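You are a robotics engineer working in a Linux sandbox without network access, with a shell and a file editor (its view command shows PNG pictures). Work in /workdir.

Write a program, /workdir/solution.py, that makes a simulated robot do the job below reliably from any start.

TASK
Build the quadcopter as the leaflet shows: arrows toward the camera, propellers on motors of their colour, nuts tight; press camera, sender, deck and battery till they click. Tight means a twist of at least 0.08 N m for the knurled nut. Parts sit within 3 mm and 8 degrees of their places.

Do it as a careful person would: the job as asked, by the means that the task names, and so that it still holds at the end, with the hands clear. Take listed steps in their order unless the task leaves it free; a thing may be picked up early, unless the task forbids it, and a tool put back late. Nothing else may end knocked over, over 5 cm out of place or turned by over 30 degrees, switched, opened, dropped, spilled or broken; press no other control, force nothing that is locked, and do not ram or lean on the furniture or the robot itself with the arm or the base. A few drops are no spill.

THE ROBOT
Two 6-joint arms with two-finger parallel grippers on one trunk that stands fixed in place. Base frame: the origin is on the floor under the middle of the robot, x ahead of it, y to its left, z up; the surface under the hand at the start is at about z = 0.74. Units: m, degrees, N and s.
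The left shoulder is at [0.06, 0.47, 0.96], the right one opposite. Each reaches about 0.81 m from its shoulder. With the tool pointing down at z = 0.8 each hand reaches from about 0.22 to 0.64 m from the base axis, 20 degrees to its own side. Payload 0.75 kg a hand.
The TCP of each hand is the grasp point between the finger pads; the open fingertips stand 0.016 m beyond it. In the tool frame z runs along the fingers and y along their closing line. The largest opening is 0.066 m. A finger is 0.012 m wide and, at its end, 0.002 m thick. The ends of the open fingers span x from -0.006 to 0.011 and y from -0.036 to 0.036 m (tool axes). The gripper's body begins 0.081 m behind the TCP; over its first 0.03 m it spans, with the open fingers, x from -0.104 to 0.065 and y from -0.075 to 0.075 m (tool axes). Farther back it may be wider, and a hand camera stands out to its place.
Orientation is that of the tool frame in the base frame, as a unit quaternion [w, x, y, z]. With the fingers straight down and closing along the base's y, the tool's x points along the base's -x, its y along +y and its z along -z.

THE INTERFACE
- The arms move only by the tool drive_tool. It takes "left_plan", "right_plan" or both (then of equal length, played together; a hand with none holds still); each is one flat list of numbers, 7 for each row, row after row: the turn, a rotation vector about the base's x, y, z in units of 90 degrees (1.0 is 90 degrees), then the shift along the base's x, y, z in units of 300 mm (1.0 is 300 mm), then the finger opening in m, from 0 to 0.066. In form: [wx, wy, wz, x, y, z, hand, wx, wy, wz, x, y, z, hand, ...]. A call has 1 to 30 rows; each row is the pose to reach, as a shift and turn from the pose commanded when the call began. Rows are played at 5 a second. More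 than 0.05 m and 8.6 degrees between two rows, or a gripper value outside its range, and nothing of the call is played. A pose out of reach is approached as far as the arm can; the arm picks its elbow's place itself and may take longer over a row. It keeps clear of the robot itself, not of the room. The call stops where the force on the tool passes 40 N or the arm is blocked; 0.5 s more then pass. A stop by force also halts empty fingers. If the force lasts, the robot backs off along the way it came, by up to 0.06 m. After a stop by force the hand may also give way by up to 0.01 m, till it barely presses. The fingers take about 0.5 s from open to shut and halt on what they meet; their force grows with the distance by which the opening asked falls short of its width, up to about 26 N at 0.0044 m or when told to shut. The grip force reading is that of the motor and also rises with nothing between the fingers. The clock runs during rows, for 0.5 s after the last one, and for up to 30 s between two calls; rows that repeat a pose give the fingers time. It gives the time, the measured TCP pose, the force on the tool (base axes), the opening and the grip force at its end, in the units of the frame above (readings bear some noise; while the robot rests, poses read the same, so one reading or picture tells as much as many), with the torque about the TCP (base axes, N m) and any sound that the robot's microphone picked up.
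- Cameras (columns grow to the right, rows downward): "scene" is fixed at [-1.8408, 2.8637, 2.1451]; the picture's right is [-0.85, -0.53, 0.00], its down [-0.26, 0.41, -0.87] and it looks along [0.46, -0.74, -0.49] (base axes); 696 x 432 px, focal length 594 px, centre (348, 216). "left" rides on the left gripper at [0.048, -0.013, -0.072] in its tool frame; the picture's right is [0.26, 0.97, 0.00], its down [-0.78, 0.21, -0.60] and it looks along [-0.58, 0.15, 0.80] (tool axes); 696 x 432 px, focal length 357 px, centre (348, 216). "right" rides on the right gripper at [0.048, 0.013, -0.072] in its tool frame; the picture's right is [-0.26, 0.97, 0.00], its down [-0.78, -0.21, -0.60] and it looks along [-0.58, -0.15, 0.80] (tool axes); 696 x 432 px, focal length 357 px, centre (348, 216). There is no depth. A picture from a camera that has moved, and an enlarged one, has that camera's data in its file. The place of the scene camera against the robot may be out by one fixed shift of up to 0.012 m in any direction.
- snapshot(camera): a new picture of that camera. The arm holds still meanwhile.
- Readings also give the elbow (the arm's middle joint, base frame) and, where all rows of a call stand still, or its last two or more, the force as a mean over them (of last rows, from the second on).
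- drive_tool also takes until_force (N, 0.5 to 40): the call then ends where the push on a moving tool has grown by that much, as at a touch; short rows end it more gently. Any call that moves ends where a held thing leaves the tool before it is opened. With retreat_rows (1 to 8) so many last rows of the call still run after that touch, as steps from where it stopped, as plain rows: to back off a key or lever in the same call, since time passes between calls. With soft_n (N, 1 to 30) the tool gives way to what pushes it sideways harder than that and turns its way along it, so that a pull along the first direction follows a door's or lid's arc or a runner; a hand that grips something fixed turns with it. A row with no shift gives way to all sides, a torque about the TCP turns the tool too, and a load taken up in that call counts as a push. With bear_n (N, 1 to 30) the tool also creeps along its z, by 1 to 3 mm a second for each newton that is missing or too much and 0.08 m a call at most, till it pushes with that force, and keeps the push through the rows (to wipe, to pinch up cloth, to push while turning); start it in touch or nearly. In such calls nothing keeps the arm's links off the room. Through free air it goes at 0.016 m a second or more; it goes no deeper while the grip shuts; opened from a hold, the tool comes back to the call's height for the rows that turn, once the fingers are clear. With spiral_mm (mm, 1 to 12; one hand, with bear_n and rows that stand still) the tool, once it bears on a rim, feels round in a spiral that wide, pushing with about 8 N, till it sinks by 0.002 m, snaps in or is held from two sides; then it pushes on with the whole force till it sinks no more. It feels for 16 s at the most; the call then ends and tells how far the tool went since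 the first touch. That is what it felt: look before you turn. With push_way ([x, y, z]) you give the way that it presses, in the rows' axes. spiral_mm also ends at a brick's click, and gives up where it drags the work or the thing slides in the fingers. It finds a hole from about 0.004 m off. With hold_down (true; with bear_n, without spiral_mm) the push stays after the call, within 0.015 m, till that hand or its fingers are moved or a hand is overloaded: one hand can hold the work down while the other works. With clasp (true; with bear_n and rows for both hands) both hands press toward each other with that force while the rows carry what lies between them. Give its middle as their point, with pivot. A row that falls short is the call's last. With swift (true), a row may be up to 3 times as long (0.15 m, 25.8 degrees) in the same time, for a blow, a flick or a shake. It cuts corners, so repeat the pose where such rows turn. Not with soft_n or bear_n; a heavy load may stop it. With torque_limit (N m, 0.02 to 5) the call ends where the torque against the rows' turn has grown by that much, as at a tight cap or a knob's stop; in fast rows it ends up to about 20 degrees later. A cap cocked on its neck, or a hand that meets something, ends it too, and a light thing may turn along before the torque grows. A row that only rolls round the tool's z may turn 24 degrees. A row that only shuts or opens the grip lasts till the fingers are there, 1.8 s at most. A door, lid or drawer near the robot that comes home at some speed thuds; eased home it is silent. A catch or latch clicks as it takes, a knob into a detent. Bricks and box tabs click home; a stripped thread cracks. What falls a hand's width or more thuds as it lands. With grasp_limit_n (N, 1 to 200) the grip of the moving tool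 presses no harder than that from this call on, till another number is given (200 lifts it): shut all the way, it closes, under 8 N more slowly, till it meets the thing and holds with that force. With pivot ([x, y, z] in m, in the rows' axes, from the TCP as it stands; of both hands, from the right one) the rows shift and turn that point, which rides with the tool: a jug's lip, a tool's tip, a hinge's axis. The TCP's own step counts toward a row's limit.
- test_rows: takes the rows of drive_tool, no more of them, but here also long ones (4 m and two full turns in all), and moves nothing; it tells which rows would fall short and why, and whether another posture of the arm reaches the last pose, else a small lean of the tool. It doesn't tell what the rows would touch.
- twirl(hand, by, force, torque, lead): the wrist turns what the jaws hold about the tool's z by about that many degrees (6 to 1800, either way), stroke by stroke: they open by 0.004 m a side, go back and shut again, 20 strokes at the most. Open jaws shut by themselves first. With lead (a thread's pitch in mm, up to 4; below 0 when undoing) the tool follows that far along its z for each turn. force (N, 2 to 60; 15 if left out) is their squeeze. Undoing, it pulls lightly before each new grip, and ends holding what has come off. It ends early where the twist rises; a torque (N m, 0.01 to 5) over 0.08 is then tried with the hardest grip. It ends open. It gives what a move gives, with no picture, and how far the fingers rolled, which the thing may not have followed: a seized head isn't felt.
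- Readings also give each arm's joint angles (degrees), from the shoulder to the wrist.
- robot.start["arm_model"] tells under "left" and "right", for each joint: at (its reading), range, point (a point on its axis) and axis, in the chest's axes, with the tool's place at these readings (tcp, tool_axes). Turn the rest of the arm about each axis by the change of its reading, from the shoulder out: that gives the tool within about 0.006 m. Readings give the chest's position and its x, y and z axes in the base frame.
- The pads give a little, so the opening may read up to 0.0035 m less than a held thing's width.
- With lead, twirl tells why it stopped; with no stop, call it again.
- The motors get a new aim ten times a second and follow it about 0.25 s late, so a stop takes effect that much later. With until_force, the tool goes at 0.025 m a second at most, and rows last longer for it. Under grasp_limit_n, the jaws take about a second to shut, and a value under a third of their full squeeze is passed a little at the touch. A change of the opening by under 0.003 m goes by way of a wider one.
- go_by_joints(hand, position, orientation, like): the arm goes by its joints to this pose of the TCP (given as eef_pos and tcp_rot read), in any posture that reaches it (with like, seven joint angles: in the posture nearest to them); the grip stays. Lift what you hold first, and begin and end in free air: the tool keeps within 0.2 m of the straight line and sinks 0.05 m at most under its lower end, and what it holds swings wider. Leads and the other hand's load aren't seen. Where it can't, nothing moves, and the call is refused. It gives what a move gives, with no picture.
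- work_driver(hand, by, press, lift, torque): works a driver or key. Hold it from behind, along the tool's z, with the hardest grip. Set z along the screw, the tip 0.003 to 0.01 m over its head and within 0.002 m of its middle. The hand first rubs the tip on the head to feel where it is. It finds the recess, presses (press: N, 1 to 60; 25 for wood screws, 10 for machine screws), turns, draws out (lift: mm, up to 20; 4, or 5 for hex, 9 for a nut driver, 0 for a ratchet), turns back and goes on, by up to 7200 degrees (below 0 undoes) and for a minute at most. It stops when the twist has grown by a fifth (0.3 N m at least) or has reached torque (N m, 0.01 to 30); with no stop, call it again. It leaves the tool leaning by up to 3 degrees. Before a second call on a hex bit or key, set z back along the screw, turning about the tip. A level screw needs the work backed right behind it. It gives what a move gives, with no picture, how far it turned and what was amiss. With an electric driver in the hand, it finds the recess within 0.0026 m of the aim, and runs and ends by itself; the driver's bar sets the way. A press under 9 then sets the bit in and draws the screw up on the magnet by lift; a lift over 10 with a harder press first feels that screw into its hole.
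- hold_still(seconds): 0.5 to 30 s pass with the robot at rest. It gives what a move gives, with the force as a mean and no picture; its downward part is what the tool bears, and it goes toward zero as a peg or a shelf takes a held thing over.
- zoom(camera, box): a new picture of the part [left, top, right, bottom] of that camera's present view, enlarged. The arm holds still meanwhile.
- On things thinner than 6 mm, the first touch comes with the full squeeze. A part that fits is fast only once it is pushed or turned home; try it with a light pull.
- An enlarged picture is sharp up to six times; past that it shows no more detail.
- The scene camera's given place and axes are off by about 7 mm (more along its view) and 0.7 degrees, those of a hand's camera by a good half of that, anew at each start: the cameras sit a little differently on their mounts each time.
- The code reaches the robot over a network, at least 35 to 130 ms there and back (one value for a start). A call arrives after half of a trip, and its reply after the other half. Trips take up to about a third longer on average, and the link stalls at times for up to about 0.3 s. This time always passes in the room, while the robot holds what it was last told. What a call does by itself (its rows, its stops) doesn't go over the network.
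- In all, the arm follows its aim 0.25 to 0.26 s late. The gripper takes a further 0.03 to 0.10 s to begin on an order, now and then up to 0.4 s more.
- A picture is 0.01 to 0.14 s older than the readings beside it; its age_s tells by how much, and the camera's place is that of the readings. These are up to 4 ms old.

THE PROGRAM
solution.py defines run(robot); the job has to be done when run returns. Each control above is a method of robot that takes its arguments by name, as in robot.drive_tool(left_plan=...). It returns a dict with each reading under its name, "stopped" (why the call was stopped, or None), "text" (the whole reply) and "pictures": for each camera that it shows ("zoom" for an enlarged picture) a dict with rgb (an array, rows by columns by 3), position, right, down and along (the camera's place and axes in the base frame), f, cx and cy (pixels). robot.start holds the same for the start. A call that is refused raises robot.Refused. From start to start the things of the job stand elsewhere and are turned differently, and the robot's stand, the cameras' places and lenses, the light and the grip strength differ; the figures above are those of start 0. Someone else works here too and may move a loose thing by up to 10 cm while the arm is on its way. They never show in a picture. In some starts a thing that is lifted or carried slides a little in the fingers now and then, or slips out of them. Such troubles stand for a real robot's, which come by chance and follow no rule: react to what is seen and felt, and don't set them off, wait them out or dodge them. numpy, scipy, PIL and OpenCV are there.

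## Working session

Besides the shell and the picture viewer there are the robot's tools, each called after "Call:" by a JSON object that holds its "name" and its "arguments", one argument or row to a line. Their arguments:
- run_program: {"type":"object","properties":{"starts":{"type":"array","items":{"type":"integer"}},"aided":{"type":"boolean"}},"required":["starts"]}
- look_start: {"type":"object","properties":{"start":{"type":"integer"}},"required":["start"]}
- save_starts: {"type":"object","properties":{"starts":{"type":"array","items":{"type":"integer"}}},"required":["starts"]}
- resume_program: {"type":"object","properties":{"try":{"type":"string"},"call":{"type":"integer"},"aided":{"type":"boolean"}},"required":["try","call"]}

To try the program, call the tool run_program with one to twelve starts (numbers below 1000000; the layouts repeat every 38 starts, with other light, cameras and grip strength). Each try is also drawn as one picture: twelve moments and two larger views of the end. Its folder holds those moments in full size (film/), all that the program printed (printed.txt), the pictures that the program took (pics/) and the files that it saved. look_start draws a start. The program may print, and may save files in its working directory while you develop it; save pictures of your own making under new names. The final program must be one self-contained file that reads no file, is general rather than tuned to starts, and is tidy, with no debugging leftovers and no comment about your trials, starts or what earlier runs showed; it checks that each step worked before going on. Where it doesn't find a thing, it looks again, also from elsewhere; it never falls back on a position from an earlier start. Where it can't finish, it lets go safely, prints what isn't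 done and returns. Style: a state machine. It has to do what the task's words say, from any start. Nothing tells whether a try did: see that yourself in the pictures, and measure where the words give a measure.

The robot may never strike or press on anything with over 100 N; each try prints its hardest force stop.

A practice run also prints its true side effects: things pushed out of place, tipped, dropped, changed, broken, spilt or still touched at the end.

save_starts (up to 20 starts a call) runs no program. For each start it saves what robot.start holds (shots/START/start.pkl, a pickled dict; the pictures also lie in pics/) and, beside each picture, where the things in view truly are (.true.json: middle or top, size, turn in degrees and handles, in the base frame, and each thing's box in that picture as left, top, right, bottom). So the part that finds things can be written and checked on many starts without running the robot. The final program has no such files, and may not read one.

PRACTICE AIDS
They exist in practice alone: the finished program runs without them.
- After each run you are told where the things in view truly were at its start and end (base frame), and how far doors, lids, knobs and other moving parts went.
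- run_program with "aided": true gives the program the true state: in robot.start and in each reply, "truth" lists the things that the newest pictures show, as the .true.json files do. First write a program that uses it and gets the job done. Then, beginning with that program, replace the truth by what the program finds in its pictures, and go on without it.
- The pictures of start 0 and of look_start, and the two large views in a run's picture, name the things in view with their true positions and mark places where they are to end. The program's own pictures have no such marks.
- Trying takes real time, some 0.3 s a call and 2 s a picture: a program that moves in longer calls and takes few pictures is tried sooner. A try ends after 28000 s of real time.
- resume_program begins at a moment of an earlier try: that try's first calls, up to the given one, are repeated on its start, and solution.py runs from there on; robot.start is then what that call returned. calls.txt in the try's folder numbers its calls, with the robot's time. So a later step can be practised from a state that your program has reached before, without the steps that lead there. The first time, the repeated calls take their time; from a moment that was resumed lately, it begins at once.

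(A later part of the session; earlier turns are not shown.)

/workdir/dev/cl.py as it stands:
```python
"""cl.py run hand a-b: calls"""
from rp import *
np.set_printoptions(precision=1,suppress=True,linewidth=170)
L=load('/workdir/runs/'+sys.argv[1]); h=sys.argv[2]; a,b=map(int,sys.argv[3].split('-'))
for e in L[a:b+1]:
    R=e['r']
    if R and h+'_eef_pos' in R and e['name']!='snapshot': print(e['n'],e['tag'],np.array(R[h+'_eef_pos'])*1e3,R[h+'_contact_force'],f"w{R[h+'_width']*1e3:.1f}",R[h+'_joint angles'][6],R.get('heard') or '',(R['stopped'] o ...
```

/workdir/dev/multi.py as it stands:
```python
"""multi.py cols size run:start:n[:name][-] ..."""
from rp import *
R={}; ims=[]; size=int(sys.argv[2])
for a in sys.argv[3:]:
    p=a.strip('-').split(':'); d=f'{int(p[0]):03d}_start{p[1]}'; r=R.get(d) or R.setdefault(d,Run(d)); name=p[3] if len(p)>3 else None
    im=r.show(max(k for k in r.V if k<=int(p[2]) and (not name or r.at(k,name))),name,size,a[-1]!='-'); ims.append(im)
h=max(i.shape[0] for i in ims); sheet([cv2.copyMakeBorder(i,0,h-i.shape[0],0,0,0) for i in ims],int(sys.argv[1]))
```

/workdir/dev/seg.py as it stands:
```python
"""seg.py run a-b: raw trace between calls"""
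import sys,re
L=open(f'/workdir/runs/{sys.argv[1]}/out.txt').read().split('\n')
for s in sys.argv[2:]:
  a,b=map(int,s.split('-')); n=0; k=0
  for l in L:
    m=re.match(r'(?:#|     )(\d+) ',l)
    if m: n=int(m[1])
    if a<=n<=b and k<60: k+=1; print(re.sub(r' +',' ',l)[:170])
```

Call:
{"name": "run_program", "arguments": {
  "starts": [152,153,160,161,163,164,165,167,168,175,177,189],
  "aided": true
}}

```text
start 152: the program ran to its end; ended at 1295 s after 1113 calls; force stops 0; side effects: none; picture: runs/028_start152/film.png
truly, at the start (base frame, m): quadcopter frame middle [0.445, 0.056, 0.763], turned 76.0 degrees; red power board middle [0.36, 0.265, 0.754], turned 0.0 degrees; orange stack spacer middle [0.43, 0.265, 0.753], turned -90.0 degrees; blue flight board middle [0.5, 0.265, 0.754], turned -90.0 degrees; purple standoff middle [0.499, 0.497, 0.754], turned -113.0 degrees; purple standoff middle [0.301, 0.059, 0.754], turned -152.0 degrees; purple standoff middle [0.611, 0.346, 0.754], turned -101.0 degrees; blue propeller middle [0.371, -0.297, 0.756], turned -87.0 degrees; green propeller middle [0.503, -0.304, 0.756], turned -98.0 degrees; blue propeller middle [0.569, -0.308, 0.756], turned -89.0 degrees; green propeller middle [0.437, -0.301, 0.756], turned -100.0 degrees; white flight camera middle [0.413, 0.443, 0.754], turned 51.0 degrees; silver video sender middle [0.453, 0.479, 0.762], turned 118.0 degrees; top deck middle [0.51, 0.41, 0.757], turned -90.0 degrees; yellow flight battery middle [0.52, 0.335, 0.759], turned -90.0 degrees; knurled nut middle [0.587, -0.17, 0.75], turned -161.0 degrees
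truly, at the end (base frame, m): quadcopter frame middle [0.368, -0.022, 0.763], turned -94.0 degrees; red power board middle [0.367, -0.022, 0.754], turned -94.0 degrees; orange stack spacer middle [0.368, -0.021, 0.759], turned 176.0 degrees; blue flight board middle [0.367, -0.021, 0.765], turned -94.0 degrees; purple standoff middle [0.412, -0.042, 0.765], turned 138.0 degrees; purple standoff middle [0.414, -0.008, 0.765], turned 129.0 degrees; purple standoff middle [0.323, -0.002, 0.765], turned 138.0 degrees; blue propeller middle [0.444, -0.109, 0.774], turned -93.0 degrees; green propeller middle [0.455, 0.054, 0.774], turned 83.0 degrees; blue propeller middle [0.291, 0.065, 0.774], turned -93.0 degrees; green propeller middle [0.28, -0.098, 0.774], turned 86.0 degrees; white flight camera middle [0.299, -0.017, 0.761], turned -94.0 degrees; silver video sender middle [0.431, -0.026, 0.773], turned 86.0 degrees; top deck middle [0.368, -0.022, 0.785], turned -94.0 degrees; yellow flight battery middle [0.368, -0.022, 0.797], turned -94.0 degrees; knurled nut middle [0.455, 0.055, 0.784], turned 172.0 degrees
left 0 2772s cpu 134

start 153: the program ran to its end; ended at 1359 s after 1129 calls; force stops 0; side effects: none; picture: runs/028_start153/film.png
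truly, at the start (base frame, m): quadcopter frame middle [0.378, -0.119, 0.763], turned -95.0 degrees; red power board middle [0.36, 0.115, 0.754], turned 0.0 degrees; orange stack spacer middle [0.43, 0.115, 0.753], turned -90.0 degrees; blue flight board middle [0.5, 0.115, 0.754], turned -90.0 degrees; purple standoff middle [0.279, 0.207, 0.754], turned 54.0 degrees; purple standoff middle [0.425, 0.064, 0.758], turned 77.0 degrees; purple standoff middle [0.316, 0.111, 0.758], turned -157.0 degrees; purple standoff middle [0.41, 0.382, 0.754], turned 63.0 degrees; blue propeller middle [0.374, -0.451, 0.756], turned -77.0 degrees; green propeller middle [0.505, -0.436, 0.756], turned -88.0 degrees; blue propeller middle [0.57, -0.428, 0.756], turned -79.0 degrees; green propeller middle [0.439, -0.443, 0.756], turned -90.0 degrees; silver video sender middle [0.413, 0.328, 0.762], turned 4.0 degrees; top deck middle [0.564, -0.013, 0.746], turned -51.0 degrees; yellow flight battery middle [0.496, 0.185, 0.759], turned -61.0 degrees; knurled nut middle [0.488, -0.337, 0.75], turned 83.0 degrees
truly, at the end (base frame, m): quadcopter frame middle [0.364, -0.158, 0.763], turned 178.0 degrees; purple standoff middle [0.348, -0.112, 0.765], turned 39.0 degrees; purple standoff middle [0.38, -0.205, 0.765], turned 175.0 degrees; purple standoff middle [0.383, -0.113, 0.765], turned -13.0 degrees; blue propeller middle [0.449, -0.079, 0.774], turned -2.0 degrees; green propeller middle [0.285, -0.074, 0.774], turned 178.0 degrees; blue propeller middle [0.28, -0.238, 0.774], turned -1.0 degrees; green propeller middle [0.443, -0.243, 0.774], turned 178.0 degrees; white flight camera middle [0.366, -0.089, 0.761], turned 178.0 degrees; silver video sender middle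 [0.362, -0.222, 0.773], turned 180.0 degrees; top deck middle [0.364, -0.158, 0.785], turned -2.0 degrees; yellow flight battery middle [0.364, -0.158, 0.797], turned 178.0 degrees; knurled nut middle [0.443, -0.243, 0.784], turned 98.0 degrees; knurled nut middle [0.285, -0.074, 0.784], turned 122.0 degrees; knurled nut middle [0.28, -0.238, 0.784], turned 92.0 degrees; knurled nut middle [0.449, -0.079, 0.784], turned -62.0 degrees
left 0 2860s cpu 131

start 160: the program ran to its end; ended at 1213 s after 1022 calls; force stops 0; side effects: none; picture: runs/028_start160/film.png
truly, at the start (base frame, m): quadcopter frame middle [0.516, -0.129, 0.763], turned 99.0 degrees; red power board middle [0.372, 0.116, 0.754], turned 2.0 degrees; orange stack spacer middle [0.442, 0.118, 0.753], turned -88.0 degrees; blue flight board middle [0.512, 0.12, 0.754], turned -88.0 degrees; purple standoff middle [0.277, 0.223, 0.754], turned 155.0 degrees; purple standoff middle [0.361, 0.297, 0.758], turned 30.0 degrees; blue propeller middle [0.383, -0.426, 0.756], turned -82.0 degrees; green propeller middle [0.515, -0.422, 0.756], turned -93.0 degrees; blue propeller middle [0.581, -0.42, 0.756], turned -84.0 degrees; green propeller middle [0.449, -0.424, 0.756], turned -95.0 degrees; silver video sender middle [0.309, -0.169, 0.762], turned 50.0 degrees; top deck middle [0.518, 0.265, 0.757], turned -88.0 degrees; yellow flight battery middle [0.564, 0.191, 0.759], turned 7.0 degrees; knurled nut middle [0.409, 0.01, 0.746], turned -62.0 degrees; knurled nut middle [0.609, -0.301, 0.75], turned 154.0 degrees; knurled nut middle [0.481, -0.334, 0.75], turned -38.0 degrees
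truly, at the end (base frame, m): quadcopter frame middle [0.388, -0.163, 0.763], turned -81.0 degrees; red power board middle [0.388, -0.163, 0.754], turned -81.0 degrees; orange stack spacer middle [0.387, -0.162, 0.759], turned 99.0 degrees; blue flight board middle [0.387, -0.162, 0.765], turned -81.0 degrees; purple standoff middle [0.436, -0.172, 0.765], turned 142.0 degrees; purple standoff middle [0.43, -0.138, 0.765], turned 72.0 degrees; purple standoff middle [0.34, -0.153, 0.765], turned -115.0 degrees; blue propeller middle [0.294, -0.095, 0.774], turned -81.0 degrees; green propeller middle [0.455, -0.068, 0.774], turned -81.0 degrees; blue propeller middle [0.482, -0.23, 0.774], turned -80.0 degrees; green propeller middle [0.32, -0.257, 0.774], turned -81.0 degrees; white flight camera middle [0.319, -0.173, 0.761], turned -81.0 degrees; silver video sender middle [0.451, -0.152, 0.773], turned -83.0 degrees; top deck middle [0.388, -0.163, 0.785], turned -81.0 degrees; yellow flight battery middle [0.388, -0.163, 0.797], turned -81.0 degrees; knurled nut middle [0.456, -0.069, 0.784], turned -77.0 degrees
left 0 2773s cpu 138

start 161: the program ran to its end; ended at 1168 s after 1001 calls; force stops 0; side effects: none; picture: runs/028_start161/film.png
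truly, at the start (base frame, m): quadcopter frame middle [0.46, -0.064, 0.763], turned -139.0 degrees; red power board middle [0.41, 0.165, 0.754], turned 0.0 degrees; orange stack spacer middle [0.48, 0.165, 0.753], turned -90.0 degrees; blue flight board middle [0.55, 0.165, 0.754], turned -90.0 degrees; purple standoff middle [0.439, 0.423, 0.754], turned -56.0 degrees; purple standoff middle [0.589, 0.122, 0.758], turned -149.0 degrees; purple standoff middle [0.621, 0.186, 0.758], turned 80.0 degrees; blue propeller middle [0.406, -0.38, 0.756], turned -84.0 degrees; blue propeller middle [0.604, -0.38, 0.756], turned -86.0 degrees; green propeller middle [0.472, -0.38, 0.756], turned -97.0 degrees; white flight camera middle [0.594, 0.376, 0.75], turned -71.0 degrees; silver video sender middle [0.469, 0.352, 0.766], turned 12.0 degrees; top deck middle [0.56, 0.31, 0.757], turned -90.0 degrees; yellow flight battery middle [0.415, 0.224, 0.759], turned 94.0 degrees; knurled nut middle [0.688, -0.323, 0.746], turned 68.0 degrees; knurled nut middle [0.678, -0.258, 0.746], turned -89.0 degrees
truly, at the end (base frame, m): quadcopter frame middle [0.409, -0.049, 0.763], turned 177.0 degrees; red power board middle [0.409, -0.048, 0.754], turned 177.0 degrees; orange stack spacer middle [0.409, -0.049, 0.759], turned 178.0 degrees; blue flight board middle [0.409, -0.049, 0.765], turned 177.0 degrees; purple standoff middle [0.395, -0.002, 0.765], turned 144.0 degrees; purple standoff middle [0.39, -0.093, 0.765], turned 155.0 degrees; blue propeller middle [0.495, 0.028, 0.774], turned 176.0 degrees; green propeller middle [0.486, -0.135, 0.774], turned -3.0 degrees; blue propeller middle [0.323, -0.126, 0.774], turned 176.0 degrees; green propeller middle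 [0.332, 0.038, 0.774], turned 176.0 degrees; white flight camera middle [0.413, 0.02, 0.761], turned 177.0 degrees; silver video sender middle [0.405, -0.113, 0.773], turned 176.0 degrees; top deck middle [0.409, -0.049, 0.785], turned 177.0 degrees; yellow flight battery middle [0.409, -0.049, 0.797], turned -3.0 degrees; knurled nut middle [0.332, 0.038, 0.784], turned 118.0 degrees; knurled nut middle [0.323, -0.126, 0.784], turned 148.0 degrees
left 0 2664s cpu 109

start 163: the program ran to its end; ended at 1247 s after 1081 calls; force stops 0; side effects: none; picture: runs/028_start163/film.png
truly, at the start (base frame, m): quadcopter frame middle [0.432, -0.079, 0.763], turned -58.0 degrees; red power board middle [0.345, 0.164, 0.754], turned -1.0 degrees; orange stack spacer middle [0.415, 0.163, 0.753], turned -91.0 degrees; blue flight board middle [0.485, 0.162, 0.754], turned -91.0 degrees; purple standoff middle [0.414, 0.39, 0.754], turned -73.0 degrees; purple standoff middle [0.434, 0.42, 0.754], turned 43.0 degrees; purple standoff middle [0.59, 0.07, 0.754], turned -54.0 degrees; blue propeller middle [0.375, -0.421, 0.756], turned -82.0 degrees; green propeller middle [0.507, -0.416, 0.756], turned -93.0 degrees; blue propeller middle [0.573, -0.413, 0.756], turned -84.0 degrees; green propeller middle [0.441, -0.418, 0.756], turned -95.0 degrees; white flight camera middle [0.64, 0.19, 0.75], turned 95.0 degrees; silver video sender middle [0.375, 0.421, 0.762], turned -72.0 degrees; top deck middle [0.497, 0.307, 0.757], turned -91.0 degrees; yellow flight battery middle [0.506, 0.232, 0.759], turned -91.0 degrees; knurled nut middle [0.459, -0.274, 0.75], turned 100.0 degrees
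truly, at the end (base frame, m): quadcopter frame middle [0.382, -0.011, 0.763], turned 8.0 degrees; red power board middle [0.382, -0.01, 0.754], turned 8.0 degrees; orange stack spacer middle [0.382, -0.01, 0.759], turned -173.0 degrees; blue flight board middle [0.382, -0.01, 0.765], turned 7.0 degrees; purple standoff middle [0.371, -0.058, 0.765], turned -133.0 degrees; purple standoff middle [0.359, 0.032, 0.765], turned -54.0 degrees; blue propeller middle [0.312, -0.103, 0.774], turned -172.0 degrees; green propeller middle [0.29, 0.06, 0.774], turned -173.0 degrees; blue propeller middle [0.452, 0.081, 0.774], turned -172.0 degrees; green propeller middle [0.474, -0.081, 0.774], turned -174.0 degrees; white flight camera middle [0.391, -0.079, 0.761], turned 8.0 degrees; silver video sender middle [0.374, 0.053, 0.773], turned 8.0 degrees; top deck middle [0.382, -0.011, 0.785], turned -172.0 degrees; yellow flight battery middle [0.382, -0.011, 0.797], turned -172.0 degrees; knurled nut middle [0.312, -0.103, 0.784], turned -122.0 degrees; knurled nut middle [0.474, -0.081, 0.784], turned 97.0 degrees
left 0 2698s cpu 138

start 164: the program ran to its end; ended at 1167 s after 993 calls; force stops 0; side effects: none; picture: runs/028_start164/film.png
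truly, at the start (base frame, m): quadcopter frame middle [0.475, -0.06, 0.763], turned -90.0 degrees; red power board middle [0.36, 0.165, 0.754], turned 0.0 degrees; orange stack spacer middle [0.43, 0.165, 0.753], turned -90.0 degrees; blue flight board middle [0.5, 0.165, 0.754], turned -90.0 degrees; purple standoff middle [0.277, 0.387, 0.754], turned -163.0 degrees; purple standoff middle [0.607, 0.094, 0.754], turned 172.0 degrees; purple standoff middle [0.423, 0.355, 0.758], turned -56.0 degrees; blue propeller middle [0.349, -0.405, 0.756], turned -85.0 degrees; green propeller middle [0.481, -0.406, 0.756], turned -96.0 degrees; blue propeller middle [0.547, -0.407, 0.756], turned -87.0 degrees; green propeller middle [0.415, -0.405, 0.756], turned -98.0 degrees; white flight camera middle [0.539, 0.071, 0.75], turned -148.0 degrees; silver video sender middle [0.349, 0.077, 0.762], turned 2.0 degrees; top deck middle [0.391, 0.433, 0.746], turned -117.0 degrees; yellow flight battery middle [0.562, 0.252, 0.759], turned -52.0 degrees; knurled nut middle [0.637, -0.43, 0.746], turned 59.0 degrees
truly, at the end (base frame, m): quadcopter frame middle [0.374, -0.011, 0.763], turned -92.0 degrees; red power board middle [0.375, -0.011, 0.754], turned -92.0 degrees; orange stack spacer middle [0.375, -0.011, 0.759], turned 178.0 degrees; blue flight board middle [0.375, -0.011, 0.765], turned -92.0 degrees; purple standoff middle [0.421, 0.004, 0.765], turned -132.0 degrees; purple standoff middle [0.42, -0.03, 0.765], turned -161.0 degrees; purple standoff middle [0.329, 0.007, 0.765], turned -132.0 degrees; blue propeller middle [0.454, -0.096, 0.774], turned -92.0 degrees; green propeller middle [0.46, 0.068, 0.774], turned 88.0 degrees; blue propeller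 middle [0.295, 0.074, 0.774], turned -93.0 degrees; green propeller middle [0.29, -0.09, 0.774], turned -92.0 degrees; white flight camera middle [0.305, -0.009, 0.761], turned -93.0 degrees; silver video sender middle [0.438, -0.013, 0.773], turned -92.0 degrees; top deck middle [0.374, -0.011, 0.785], turned -92.0 degrees; yellow flight battery middle [0.374, -0.011, 0.797], turned -92.0 degrees; knurled nut middle [0.29, -0.09, 0.784], turned 139.0 degrees
left 0 2499s cpu 128

start 165: the program ran to its end; ended at 1175 s after 1030 calls; force stops 0; side effects: none; picture: runs/028_start165/film.png
truly, at the start (base frame, m): quadcopter frame middle [0.471, -0.048, 0.763], turned -80.0 degrees; red power board middle [0.36, 0.165, 0.754], turned 0.0 degrees; orange stack spacer middle [0.43, 0.165, 0.753], turned -90.0 degrees; blue flight board middle [0.5, 0.165, 0.754], turned -90.0 degrees; purple standoff middle [0.568, 0.297, 0.758], turned 77.0 degrees; purple standoff middle [0.348, 0.116, 0.758], turned -106.0 degrees; purple standoff middle [0.413, 0.413, 0.754], turned -105.0 degrees; purple standoff middle [0.635, 0.214, 0.754], turned 81.0 degrees; green propeller middle [0.488, -0.38, 0.756], turned -95.0 degrees; blue propeller middle [0.554, -0.38, 0.756], turned -86.0 degrees; green propeller middle [0.422, -0.38, 0.756], turned -97.0 degrees; white flight camera middle [0.302, -0.008, 0.75], turned 168.0 degrees; silver video sender middle [0.338, 0.407, 0.762], turned 104.0 degrees; top deck middle [0.386, 0.225, 0.75], turned -95.0 degrees; yellow flight battery middle [0.52, 0.235, 0.759], turned -90.0 degrees; knurled nut middle [0.516, -0.238, 0.75], turned 72.0 degrees
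truly, at the end (base frame, m): quadcopter frame middle [0.37, -0.005, 0.763], turned -5.0 degrees; red power board middle [0.37, -0.004, 0.754], turned -5.0 degrees; orange stack spacer middle [0.371, -0.004, 0.759], turned 175.0 degrees; blue flight board middle [0.37, -0.004, 0.765], turned -5.0 degrees; purple standoff middle [0.35, -0.049, 0.765], turned -131.0 degrees; purple standoff middle [0.358, 0.043, 0.765], turned 159.0 degrees; purple standoff middle [0.383, -0.051, 0.765], turned 47.0 degrees; blue propeller middle [0.282, -0.079, 0.774], turned 177.0 degrees; green propeller middle [0.296, 0.084, 0.774], turned -4.0 degrees; blue propeller middle [0.459, 0.07, 0.774], turned 175.0 degrees; white flight camera middle [0.364, -0.073, 0.761], turned -5.0 degrees; silver video sender middle [0.376, 0.059, 0.773], turned 175.0 degrees; top deck middle [0.37, -0.005, 0.785], turned 175.0 degrees; yellow flight battery middle [0.37, -0.005, 0.797], turned 175.0 degrees; knurled nut middle [0.459, 0.07, 0.784], turned 19.0 degrees; knurled nut middle [0.295, 0.084, 0.784], turned -72.0 degrees
left 0 2571s cpu 169

start 167: the program ran to its end; ended at 1513 s after 1312 calls; force stops 0; side effects: quad nut on the floor; picture: runs/028_start167/film.png
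truly, at the start (base frame, m): quadcopter frame middle [0.441, -0.031, 0.763], turned -102.0 degrees; red power board middle [0.36, 0.215, 0.754], turned 0.0 degrees; orange stack spacer middle [0.43, 0.215, 0.753], turned -90.0 degrees; blue flight board middle [0.5, 0.215, 0.754], turned -90.0 degrees; purple standoff middle [0.63, 0.247, 0.754], turned -151.0 degrees; purple standoff middle [0.5, 0.141, 0.754], turned -159.0 degrees; purple standoff middle [0.416, 0.308, 0.758], turned 150.0 degrees; purple standoff middle [0.313, 0.398, 0.758], turned -138.0 degrees; blue propeller middle [0.347, -0.347, 0.756], turned -83.0 degrees; green propeller middle [0.479, -0.345, 0.756], turned -94.0 degrees; blue propeller middle [0.545, -0.344, 0.756], turned -85.0 degrees; green propeller middle [0.413, -0.346, 0.756], turned -96.0 degrees; white flight camera middle [0.337, 0.117, 0.75], turned 165.0 degrees; silver video sender middle [0.433, 0.117, 0.762], turned -41.0 degrees; top deck middle [0.51, 0.36, 0.757], turned -90.0 degrees; yellow flight battery middle [0.486, 0.269, 0.759], turned 89.0 degrees
truly, at the end (base frame, m): quadcopter frame middle [0.375, 0.04, 0.763], turned -88.0 degrees; blue propeller middle [0.29, 0.118, 0.774], turned -88.0 degrees; top deck middle [0.375, 0.04, 0.785], turned -88.0 degrees; yellow flight battery middle [0.485, 0.269, 0.759], turned 89.0 degrees; grey propeller tray middle [0.441, -0.322, 0.749], turned -89.0 degrees; grey electronics tray middle [0.454, 0.285, 0.747], turned -90.0 degrees; yellow duster middle [0.641, -0.594, 0.757], its own corners [[0.704, -0.536, 0.744], [0.755, -0.61, 0.753], [0.523, -0.604, 0.741], [0.655, -0.531, 0.754]], 32% lying open
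left 2 3057s cpu 201

start 168: the program ran to its end; ended at 1387 s after 1156 calls; force stops 0; side effects: none; picture: runs/028_start168/film.png
truly, at the start (base frame, m): quadcopter frame middle [0.545, -0.045, 0.763], turned -60.0 degrees; red power board middle [0.41, 0.165, 0.754], turned 0.0 degrees; orange stack spacer middle [0.48, 0.165, 0.753], turned -90.0 degrees; blue flight board middle [0.55, 0.165, 0.754], turned -90.0 degrees; purple standoff middle [0.449, 0.311, 0.758], turned 149.0 degrees; purple standoff middle [0.418, 0.205, 0.758], turned 164.0 degrees; purple standoff middle [0.323, 0.271, 0.754], turned 135.0 degrees; purple standoff middle [0.565, 0.269, 0.758], turned 13.0 degrees; blue propeller middle [0.406, -0.38, 0.756], turned -84.0 degrees; green propeller middle [0.538, -0.38, 0.756], turned -95.0 degrees; blue propeller middle [0.604, -0.38, 0.756], turned -86.0 degrees; white flight camera middle [0.575, 0.342, 0.754], turned 116.0 degrees; silver video sender middle [0.679, 0.155, 0.762], turned -86.0 degrees; top deck middle [0.486, 0.412, 0.746], turned -85.0 degrees; yellow flight battery middle [0.345, 0.075, 0.755], turned -110.0 degrees; knurled nut middle [0.37, -0.104, 0.746], turned 121.0 degrees
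truly, at the end (base frame, m): quadcopter frame middle [0.425, -0.127, 0.763], turned 178.0 degrees; red power board middle [0.425, -0.127, 0.754], turned 178.0 degrees; orange stack spacer middle [0.425, -0.127, 0.759], turned -2.0 degrees; blue flight board middle [0.425, -0.127, 0.765], turned 178.0 degrees; purple standoff middle [0.406, -0.172, 0.765], turned 23.0 degrees; purple standoff middle [0.409, -0.081, 0.765], turned 80.0 degrees; purple standoff middle [0.44, -0.174, 0.765], turned -54.0 degrees; blue propeller middle [0.34, -0.206, 0.774], turned 179.0 degrees; green propeller middle [0.504, -0.212, 0.774], turned -3.0 degrees; blue propeller middle [0.509, -0.048, 0.774], turned -2.0 degrees; green propeller middle [0.346, -0.042, 0.774], turned -1.0 degrees; white flight camera middle [0.427, -0.058, 0.761], turned 177.0 degrees; silver video sender middle [0.422, -0.191, 0.773], turned -2.0 degrees; top deck middle [0.425, -0.127, 0.785], turned 178.0 degrees; yellow flight battery middle [0.425, -0.127, 0.797], turned 178.0 degrees; knurled nut middle [0.339, -0.206, 0.784], turned 108.0 degrees
left 0 2971s cpu 120

start 175: the program ran to its end; ended at 1191 s after 1022 calls; force stops 0; side effects: none; picture: runs/028_start175/film.png
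truly, at the start (base frame, m): quadcopter frame middle [0.418, -0.026, 0.763], turned -89.0 degrees; red power board middle [0.35, 0.22, 0.754], turned -2.0 degrees; orange stack spacer middle [0.42, 0.218, 0.753], turned -92.0 degrees; blue flight board middle [0.49, 0.215, 0.754], turned -92.0 degrees; purple standoff middle [0.315, 0.309, 0.758], turned 35.0 degrees; purple standoff middle [0.412, 0.106, 0.754], turned -134.0 degrees; purple standoff middle [0.263, 0.334, 0.754], turned -89.0 degrees; purple standoff middle [0.578, 0.242, 0.758], turned -153.0 degrees; blue propeller middle [0.349, -0.326, 0.756], turned -87.0 degrees; green propeller middle [0.481, -0.333, 0.756], turned -98.0 degrees; blue propeller middle [0.547, -0.336, 0.756], turned -89.0 degrees; green propeller middle [0.415, -0.329, 0.756], turned -100.0 degrees; white flight camera middle [0.544, 0.208, 0.754], turned -154.0 degrees; top deck middle [0.505, 0.359, 0.757], turned -92.0 degrees; yellow flight battery middle [0.513, 0.284, 0.759], turned -92.0 degrees; knurled nut middle [0.637, -0.376, 0.746], turned 154.0 degrees
truly, at the end (base frame, m): quadcopter frame middle [0.364, 0.001, 0.763], turned -92.0 degrees; red power board middle [0.364, 0.002, 0.754], turned -92.0 degrees; orange stack spacer middle [0.364, 0.002, 0.759], turned 178.0 degrees; blue flight board middle [0.364, 0.002, 0.765], turned -92.0 degrees; purple standoff middle [0.411, 0.017, 0.765], turned 24.0 degrees; purple standoff middle [0.319, 0.02, 0.765], turned 166.0 degrees; purple standoff middle [0.41, -0.017, 0.765], turned -100.0 degrees; blue propeller middle [0.443, -0.083, 0.774], turned -91.0 degrees; green propeller middle [0.449, 0.08, 0.774], turned -92.0 degrees; blue propeller middle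 [0.285, 0.086, 0.774], turned 87.0 degrees; green propeller middle [0.279, -0.078, 0.774], turned -91.0 degrees; white flight camera middle [0.295, 0.004, 0.761], turned -92.0 degrees; silver video sender middle [0.428, -0.001, 0.773], turned -94.0 degrees; top deck middle [0.364, 0.001, 0.785], turned -92.0 degrees; yellow flight battery middle [0.364, 0.001, 0.797], turned -92.0 degrees; knurled nut middle [0.443, -0.083, 0.784], turned -100.0 degrees
left 0 2585s cpu 133

start 177: the program ran to its end; ended at 1190 s after 1003 calls; force stops 0; side effects: none; picture: runs/028_start177/film.png
truly, at the start (base frame, m): quadcopter frame middle [0.47, -0.062, 0.763], turned 178.0 degrees; red power board middle [0.36, 0.165, 0.754], turned 0.0 degrees; orange stack spacer middle [0.43, 0.165, 0.753], turned -90.0 degrees; blue flight board middle [0.5, 0.165, 0.754], turned -90.0 degrees; purple standoff middle [0.347, 0.335, 0.758], turned 25.0 degrees; purple standoff middle [0.507, 0.069, 0.754], turned -118.0 degrees; purple standoff middle [0.293, 0.137, 0.754], turned -179.0 degrees; blue propeller middle [0.356, -0.38, 0.756], turned -84.0 degrees; green propeller middle [0.488, -0.38, 0.756], turned -95.0 degrees; blue propeller middle [0.554, -0.38, 0.756], turned -86.0 degrees; green propeller middle [0.422, -0.38, 0.756], turned -97.0 degrees; white flight camera middle [0.421, 0.31, 0.754], turned 180.0 degrees; silver video sender middle [0.461, 0.069, 0.762], turned -45.0 degrees; top deck middle [0.51, 0.31, 0.757], turned -90.0 degrees; yellow flight battery middle [0.52, 0.235, 0.759], turned -90.0 degrees; knurled nut middle [0.634, -0.304, 0.746], turned 31.0 degrees
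truly, at the end (base frame, m): quadcopter frame middle [0.378, -0.009, 0.763], turned -92.0 degrees; red power board middle [0.378, -0.009, 0.754], turned -92.0 degrees; orange stack spacer middle [0.379, -0.009, 0.759], turned 178.0 degrees; blue flight board middle [0.378, -0.009, 0.765], turned -92.0 degrees; purple standoff middle [0.333, 0.009, 0.765], turned -124.0 degrees; purple standoff middle [0.423, -0.028, 0.765], turned -73.0 degrees; purple standoff middle [0.425, 0.006, 0.765], turned -177.0 degrees; blue propeller middle [0.457, -0.094, 0.774], turned -91.0 degrees; green propeller middle [0.463, 0.07, 0.774], turned 87.0 degrees; blue propeller middle [0.299, 0.076, 0.774], turned -92.0 degrees; green propeller middle [0.294, -0.089, 0.774], turned -92.0 degrees; white flight camera middle [0.309, -0.007, 0.761], turned -93.0 degrees; silver video sender middle [0.442, -0.012, 0.773], turned -91.0 degrees; top deck middle [0.378, -0.009, 0.785], turned -92.0 degrees; yellow flight battery middle [0.378, -0.009, 0.797], turned -92.0 degrees; knurled nut middle [0.463, 0.07, 0.784], turned -6.0 degrees
left 0 2530s cpu 123

start 189: the program ran to its end; ended at 1247 s after 1041 calls; force stops 0; side effects: none; picture: runs/028_start189/film.png
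truly, at the start (base frame, m): quadcopter frame middle [0.443, -0.066, 0.763], turned -45.0 degrees; red power board middle [0.36, 0.165, 0.754], turned 0.0 degrees; orange stack spacer middle [0.43, 0.165, 0.753], turned -90.0 degrees; blue flight board middle [0.5, 0.165, 0.754], turned -90.0 degrees; purple standoff middle [0.423, 0.286, 0.758], turned -5.0 degrees; purple standoff middle [0.57, 0.099, 0.754], turned -39.0 degrees; purple standoff middle [0.461, 0.262, 0.758], turned 139.0 degrees; blue propeller middle [0.351, -0.393, 0.756], turned -85.0 degrees; green propeller middle [0.483, -0.395, 0.756], turned -96.0 degrees; blue propeller middle [0.549, -0.395, 0.756], turned -87.0 degrees; green propeller middle [0.417, -0.394, 0.756], turned -98.0 degrees; silver video sender middle [0.462, 0.431, 0.762], turned 64.0 degrees; top deck middle [0.51, 0.31, 0.757], turned -90.0 degrees; yellow flight battery middle [0.52, 0.235, 0.759], turned -90.0 degrees; knurled nut middle [0.612, -0.204, 0.746], turned -95.0 degrees; knurled nut middle [0.421, -0.486, 0.75], turned 66.0 degrees
truly, at the end (base frame, m): quadcopter frame middle [0.37, -0.012, 0.763], turned -4.0 degrees; red power board middle [0.371, -0.012, 0.754], turned -4.0 degrees; orange stack spacer middle [0.37, -0.012, 0.759], turned 176.0 degrees; blue flight board middle [0.37, -0.012, 0.765], turned -4.0 degrees; purple standoff middle [0.357, 0.035, 0.765], turned -81.0 degrees; purple standoff middle [0.385, -0.059, 0.765], turned -70.0 degrees; purple standoff middle [0.351, -0.057, 0.765], turned -110.0 degrees; blue propeller middle [0.283, -0.089, 0.774], turned 177.0 degrees; green propeller middle [0.294, 0.075, 0.774], turned -6.0 degrees; blue propeller middle [0.458,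 0.065, 0.774], turned -4.0 degrees; white flight camera middle [0.366, -0.081, 0.761], turned -4.0 degrees; silver video sender middle [0.374, 0.052, 0.773], turned 176.0 degrees; top deck middle [0.37, -0.012, 0.785], turned 176.0 degrees; yellow flight battery middle [0.37, -0.012, 0.797], turned 176.0 degrees; knurled nut middle [0.457, 0.064, 0.784], turned -56.0 degrees; knurled nut middle [0.294, 0.075, 0.784], turned 170.0 degrees
left 0 2673s cpu 142
```

```bash
cd /workdir/dev; python sm.py 028 | cut -c1-230 | head -60
```

```text
== 028_start152 1113 calls 2766s moves 33
 #508 green propeller r seat t0/1 g13/13 n14 [ -2.1 1.3 0.2 0.4 -0. -11.9]  INSERT: green propeller does not go in#520
 #546 green propeller r seat t3/3 g0/13 n13 [ -1. -0.2 0. -1.3 0.4 -11.5]  INSERT: green propeller does not go in#549
 #585 green propeller r seat t1/0 g13/13 n14 [-0.1 -2.7 -0.1 0.1 -0.1 -0.6]  
 #1113 finish    The quadcopter is built.#1113
== 028_start153 1129 calls 2853s moves 32
 #595 green propeller r seat t0/0 g13/13 n15 [ 0.6 0. 0.2 0.1 0.4 -0.2]  
 #641 blue propeller r seat t0/0 g13/13 n17 [ 0.2 -0.1 0.1 0.3 0.1 -0.1]  
 #1129 finish    The quadcopter is built.#1129
== 028_start160 1022 calls 2768s moves 31
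 #460 green propeller r seat t0/0 g13/13 n17 [ 1. -1.5 0.2 0.2 -0.2 -0. ]  
 #510 blue propeller r seat t0/0 g13/13 n15 [ 1.1 -0. -0.1 0.2 -0.2 -0. ]  
 #1022 finish    The quadcopter is built.#1022
== 028_start161 1001 calls 2658s moves 29
 #455 green propeller r seat t0/0 g13/13 n17 [ 1.6 -0.8 -0. 0.2 -0.3 -0. ]  
 #1001 finish    The quadcopter is built.#1001
== 028_start163 1081 calls 2693s moves 32
 #448 blue propeller r seat t0/0 g13/13 n16 [ 1. -0.3 0.1 -0. 0.1 -0.3]  
 #1081 finish    The quadcopter is built.#1081
== 028_start164 993 calls 2492s moves 30
 #186 camera l seat t10/10 g13/13    GRASP: camera is not #188 | search#196
 #500 green propeller r seat t0/0 g13/13 n15 [ 0.5 -1.1 0.2 0.2 -0.2 0.2]  
 #993 finish    The quadcopter is built.#993
== 028_start165 1030 calls 2567s moves 30
 #402 blue propeller r seat t0/0 g13/13 n18 [-0. -3.4 -0.1 -0.2 0.2 -0.1]  
 #1030 finish    The quadcopter is built.#1030
== 028_start167 1312 calls 3053s moves 32
 #423 blue propeller r seat t0/0 g13/13 n15 [ 1. 0.4 -0. 0.4 -0. -0.2]  
 #499 green propeller r seat t0/0 g13/13 n18 [0.4 0.1 0.2 0.2 0.1 0.6]  
 #571 green propeller l seat t0/0 g13/13 n16 [-0.3 -0.1 -0.1 0.1 -0.2 -0.4]  
 #623 nut r seat t0/0 g13/13    GRASP: nut is not #626 | search#634
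 #835 nut r seat t10/10 g13/13 n8 [ 0.2 0.1 0.1 1.2 -0.5 -0.9]  INSPECT: nut is not #865 | search#868 | survey#877
 #924 nut l spot t50/50 g8/13    APPROACH: nut is not #925 | search#928 | survey#936
 #1005 nut r seat t15/15 g8/13    GRASP: nut is not #1008 | search#1018
 #1078 screw   twist 4(w15.8) -2(w15.8) 0(w15.8) 1(w15.8) 9(w15.8) 9(w15.8) 10(w15.8) -3(w15.5) 12 10 14 22   There is no way to fit nut as things lie.#1139 | search#1139 | survey#1147
 #1192 nut l spot t50/50 g13/13    APPROACH: nut is not #1193 | search#1196 | survey#1204 | There is no way to fit nut as things lie.#1249 | search#1250 | survey#1258 | There is no way to fit nut as things lie.#1303 | search#1304 
 #1312 finish    Not done: nut, battery#1312
== 028_start168 1156 calls 2967s moves 35
 #545 blue propeller r seat t0/0 g13/13 n18 [ 0.1 -0.9 -0.2 0.3 -0. -0.1]  
 #637 green propeller r seat t0/0 g13/13 n15 [ 0.7 -0.5 0.3 -0. 0.1 -0.1]  
 #885 nut r seat t0/0 g13/13    APPROACH: nut is not #885 | search#888
 #1156 finish    The quadcopter is built.#1156
== 028_start175 1022 calls 2576s moves 29
 #495 green propeller r seat t0/0 g13/13 n14 [ 2.1 -2.1 0.2 0.2 -1. -0.4]  
 #558 green propeller l seat t0/0 g13/13 n14 [-0. -0. 0.2 0.1 -0.4 0.3]  
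 #1022 finish    The quadcopter is built.#1022
== 028_start177 1003 calls 2524s moves 29
 #422 blue propeller r seat t1/0 g13/13 n14 [ 0.4 0.1 -0.2 0.2 -0. -0.1]  
 #497 green propeller r seat t0/0 g13/13 n14 [ 1.4 -0.3 0.3 0.2 -0.2 0. ]  
 #1003 finish    The quadcopter is built.#1003
== 028_start189 1041 calls 2667s moves 28
 #406 blue propeller r seat t0/0 g13/13 n14 [ 1.8 -1. 0.2 0. 0.1 -0.1]  
 #455 green propeller r seat t0/0 g13/13 n16 [-0.3 -0.3 0.7 -0.5 0.4 1.2]  
 #564 green propeller r seat t5/5 g13/13 n16 [-0.4 -1.2 0.2 0.1 0.4 -0.3]  
 #1041 finish    The quadcopter is built.#1041
```

```bash
cd /workdir/dev; python seg.py 028_start167 835-868 | head -62; python cl.py 028_start167 right 845-868 | cut -c1-140; python multi.py 4 480 28:167:847:nut 28:167:853:nut 28:167:857:nut 28:167:861:nut 28:167:847:nut- 28:167:853:nut- 28:167:861:nut- 28:167:866-
```

```text
#835 choose 1996s
MOVE nut right cost 1.0 tilt 10 10 gaps 13.0 13.0 from [ 673.5 -417.4 743.8] to [291.8 76.6 782.1] seat
#835 approach 1997s
 836 nut q0.78 s81 [ 0.3 -0.1 -0.6 0.8 -0.5 -1.1]
#837 grasp 2003s
 838 nut q0.53 s109 [0.1 0. 7.1 1.8 0.2 0.4]
 842 nut q0.48 s50 [ 0. -0.3 12.4 1. -0.2 0.2]
 845 nut q0.59 s45 [ 0.4 -1.1 -0. 0.3 -0.4 1.1]
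#846 carry 2013s
#847 align 2019s
 847 nut q0.54 s41 [ 0.1 0. 0. -0. 0. 0. ]
 847 frame q0.57 s416 [-0. -0.4 -0.3 -1.6 -0.2 0. ]
 847 nut q0.55 s42 [ 0.1 0. 0. -0. 0. 0. ]
 847 frame q0.59 s422 [-0. -0.4 -0. 0. 0. -0. ]
 MISFIT nut [ 0.3 -0.2 -0.9 1.1 -0.4 -16.3] F [-2.1 -3.8 0.7] 
#849 insert 2023s
 849 nut q0.56 s43 [ 0.1 0.1 0. -0. 0. 0. ]
 849 frame q0.52 s371 [-0.1 -0.3 -0.1 0.8 -1. -0.7]
 MISFIT nut [-0. -0.1 -0.2 0.2 -0.1 -6.1] F [0.6 1. 1.5] 
 851 nut q0.58 s44 [ 0. 0.1 0. -0. 0. 0. ]
 851 frame q0.53 s377 [-0.1 -0.3 0. -0.1 -0. -1. ]
 MISFIT nut [-0.1 -0.1 -0.2 0.1 -0.3 -5. ] F [ 0.3 -0.1 1.5] 
 853 nut q0.60 s45 [-0.1 0.1 -0. -0. -0. -0. ]
 853 frame q0.55 s392 [-0.1 -0.3 0. -0.1 -0. -0.8]
 MISFIT nut [-0.1 -0.1 -0.2 0.1 -0.4 -3.3] F [-0.5 0. 2.1] 
 855 nut q0.59 s45 [-0.1 0. -0. -0. -0. -0. ]
 855 frame q0.55 s349 [-0.1 -0.3 0. -0.1 0.1 -1. ]
 MISFIT nut [ 0.1 -0.2 -0.1 0.5 0.6 -1. ] F [0.7 2.4 5. ] 
 857 nut q0.58 s44 [-0. 0. -0. 0. -0. 0.]
 857 frame q0.53 s343 [-0.1 -0.3 -0. 0. -0. -0.9]
 MISFIT nut [ 0.1 -0.2 -0.1 0.4 0.5 -1. ] F [-1.4 -6.9 5. ] 
 859 nut q0.59 s45 [-0.1 -0. -0. -0. 0. 0. ]
 859 frame q0.55 s381 [-0.1 -0.3 -0. -0.2 0.2 -1. ]
 MISFIT nut [ 0.2 -0.1 -0. 1.2 -0.5 -0.9] F [-2.1 -5.1 3.8] 
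 861 nut q0.58 s44 [ 0. -0. 0. -0. -0. 0.]
 861 frame q0.54 s377 [-0.1 -0.3 -0. 0.2 -0.1 -1.1]
 MISFIT nut [ 0.2 0.1 0.1 1.2 -0.5 -0.9] F [ 0.7 -2.3 6. ] 
 sounds F [ 0.7 -2.3 6. ] tq [-0.11, 0.07, -0.03]
#862 release 2058s
#865 inspect 2064s
 866 frame q0.54 s385 [-0.2 -0.3 0.1 -0.2 0.2 -1.2]
 blades 0.1 -0.4 0.5 0.3
 866 nut q0.14 s14 [ 0. 0.5 0.1 0.4 -3.7 -1.3]
 866 nut q0.28 s29 [-0.3 0.2 7.9 -2.9 -8.8 -1. ]
INSPECT: the nut is not where it was
#867 recover 2067s
#868 choose 2068s
#868 search 2068s
846 carry [285.   83.7 817.2] [-2.1, -3.8, 0.7] w14.9 -4.8  
848 align [286.7  82.6 806.2] [0.6, 1.0, 1.5] w14.9 -4.2  
850 insert [286.5  82.5 805. ] [0.3, -0.1, 1.5] w14.9 -4.2  
852 insert [286.5  82.7 803.4] [-0.5, 0.0, 2.1] w14.9 -4.2  
854 insert [286.   81.7 801. ] [0.7, 2.4, 5.0] w14.9 -4.1  
856 insert [286.1  81.9 801. ] [-1.4, -6.9, 5.0] w14.9 -4.1  
858 insert [285.2  83.2 800.9] [-2.1, -5.1, 3.8] w14.9 -3.8  
860 insert [285.2  83.2 800.9] [0.7, -2.3, 6.0] w14.9 -3.5  
862 release [285.1  83.3 801. ] [-2.5, -7.8, 2.7] w14.9 -3.5  
863 release [284.6  83.6 799.9] [0.4, 0.8, 1.8] w25.1 -3.2 thud 
864 release [283.9  84.2 833.9] [0.3, 1.3, -3.5] w25.1 -3.2 thud 
865 inspect [283.9  84.4 834.7] [1.1, 1.7, -3.5] w66.0 -3.2  
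867 recover [284.3  84.7 835.6] [0.2, 1.9, -1.5] w66.0 -3.2  
868 search [ 305.1 -472.4 1019. ] [3.4, 0.3, 1.1] w66.0 5.1  
```

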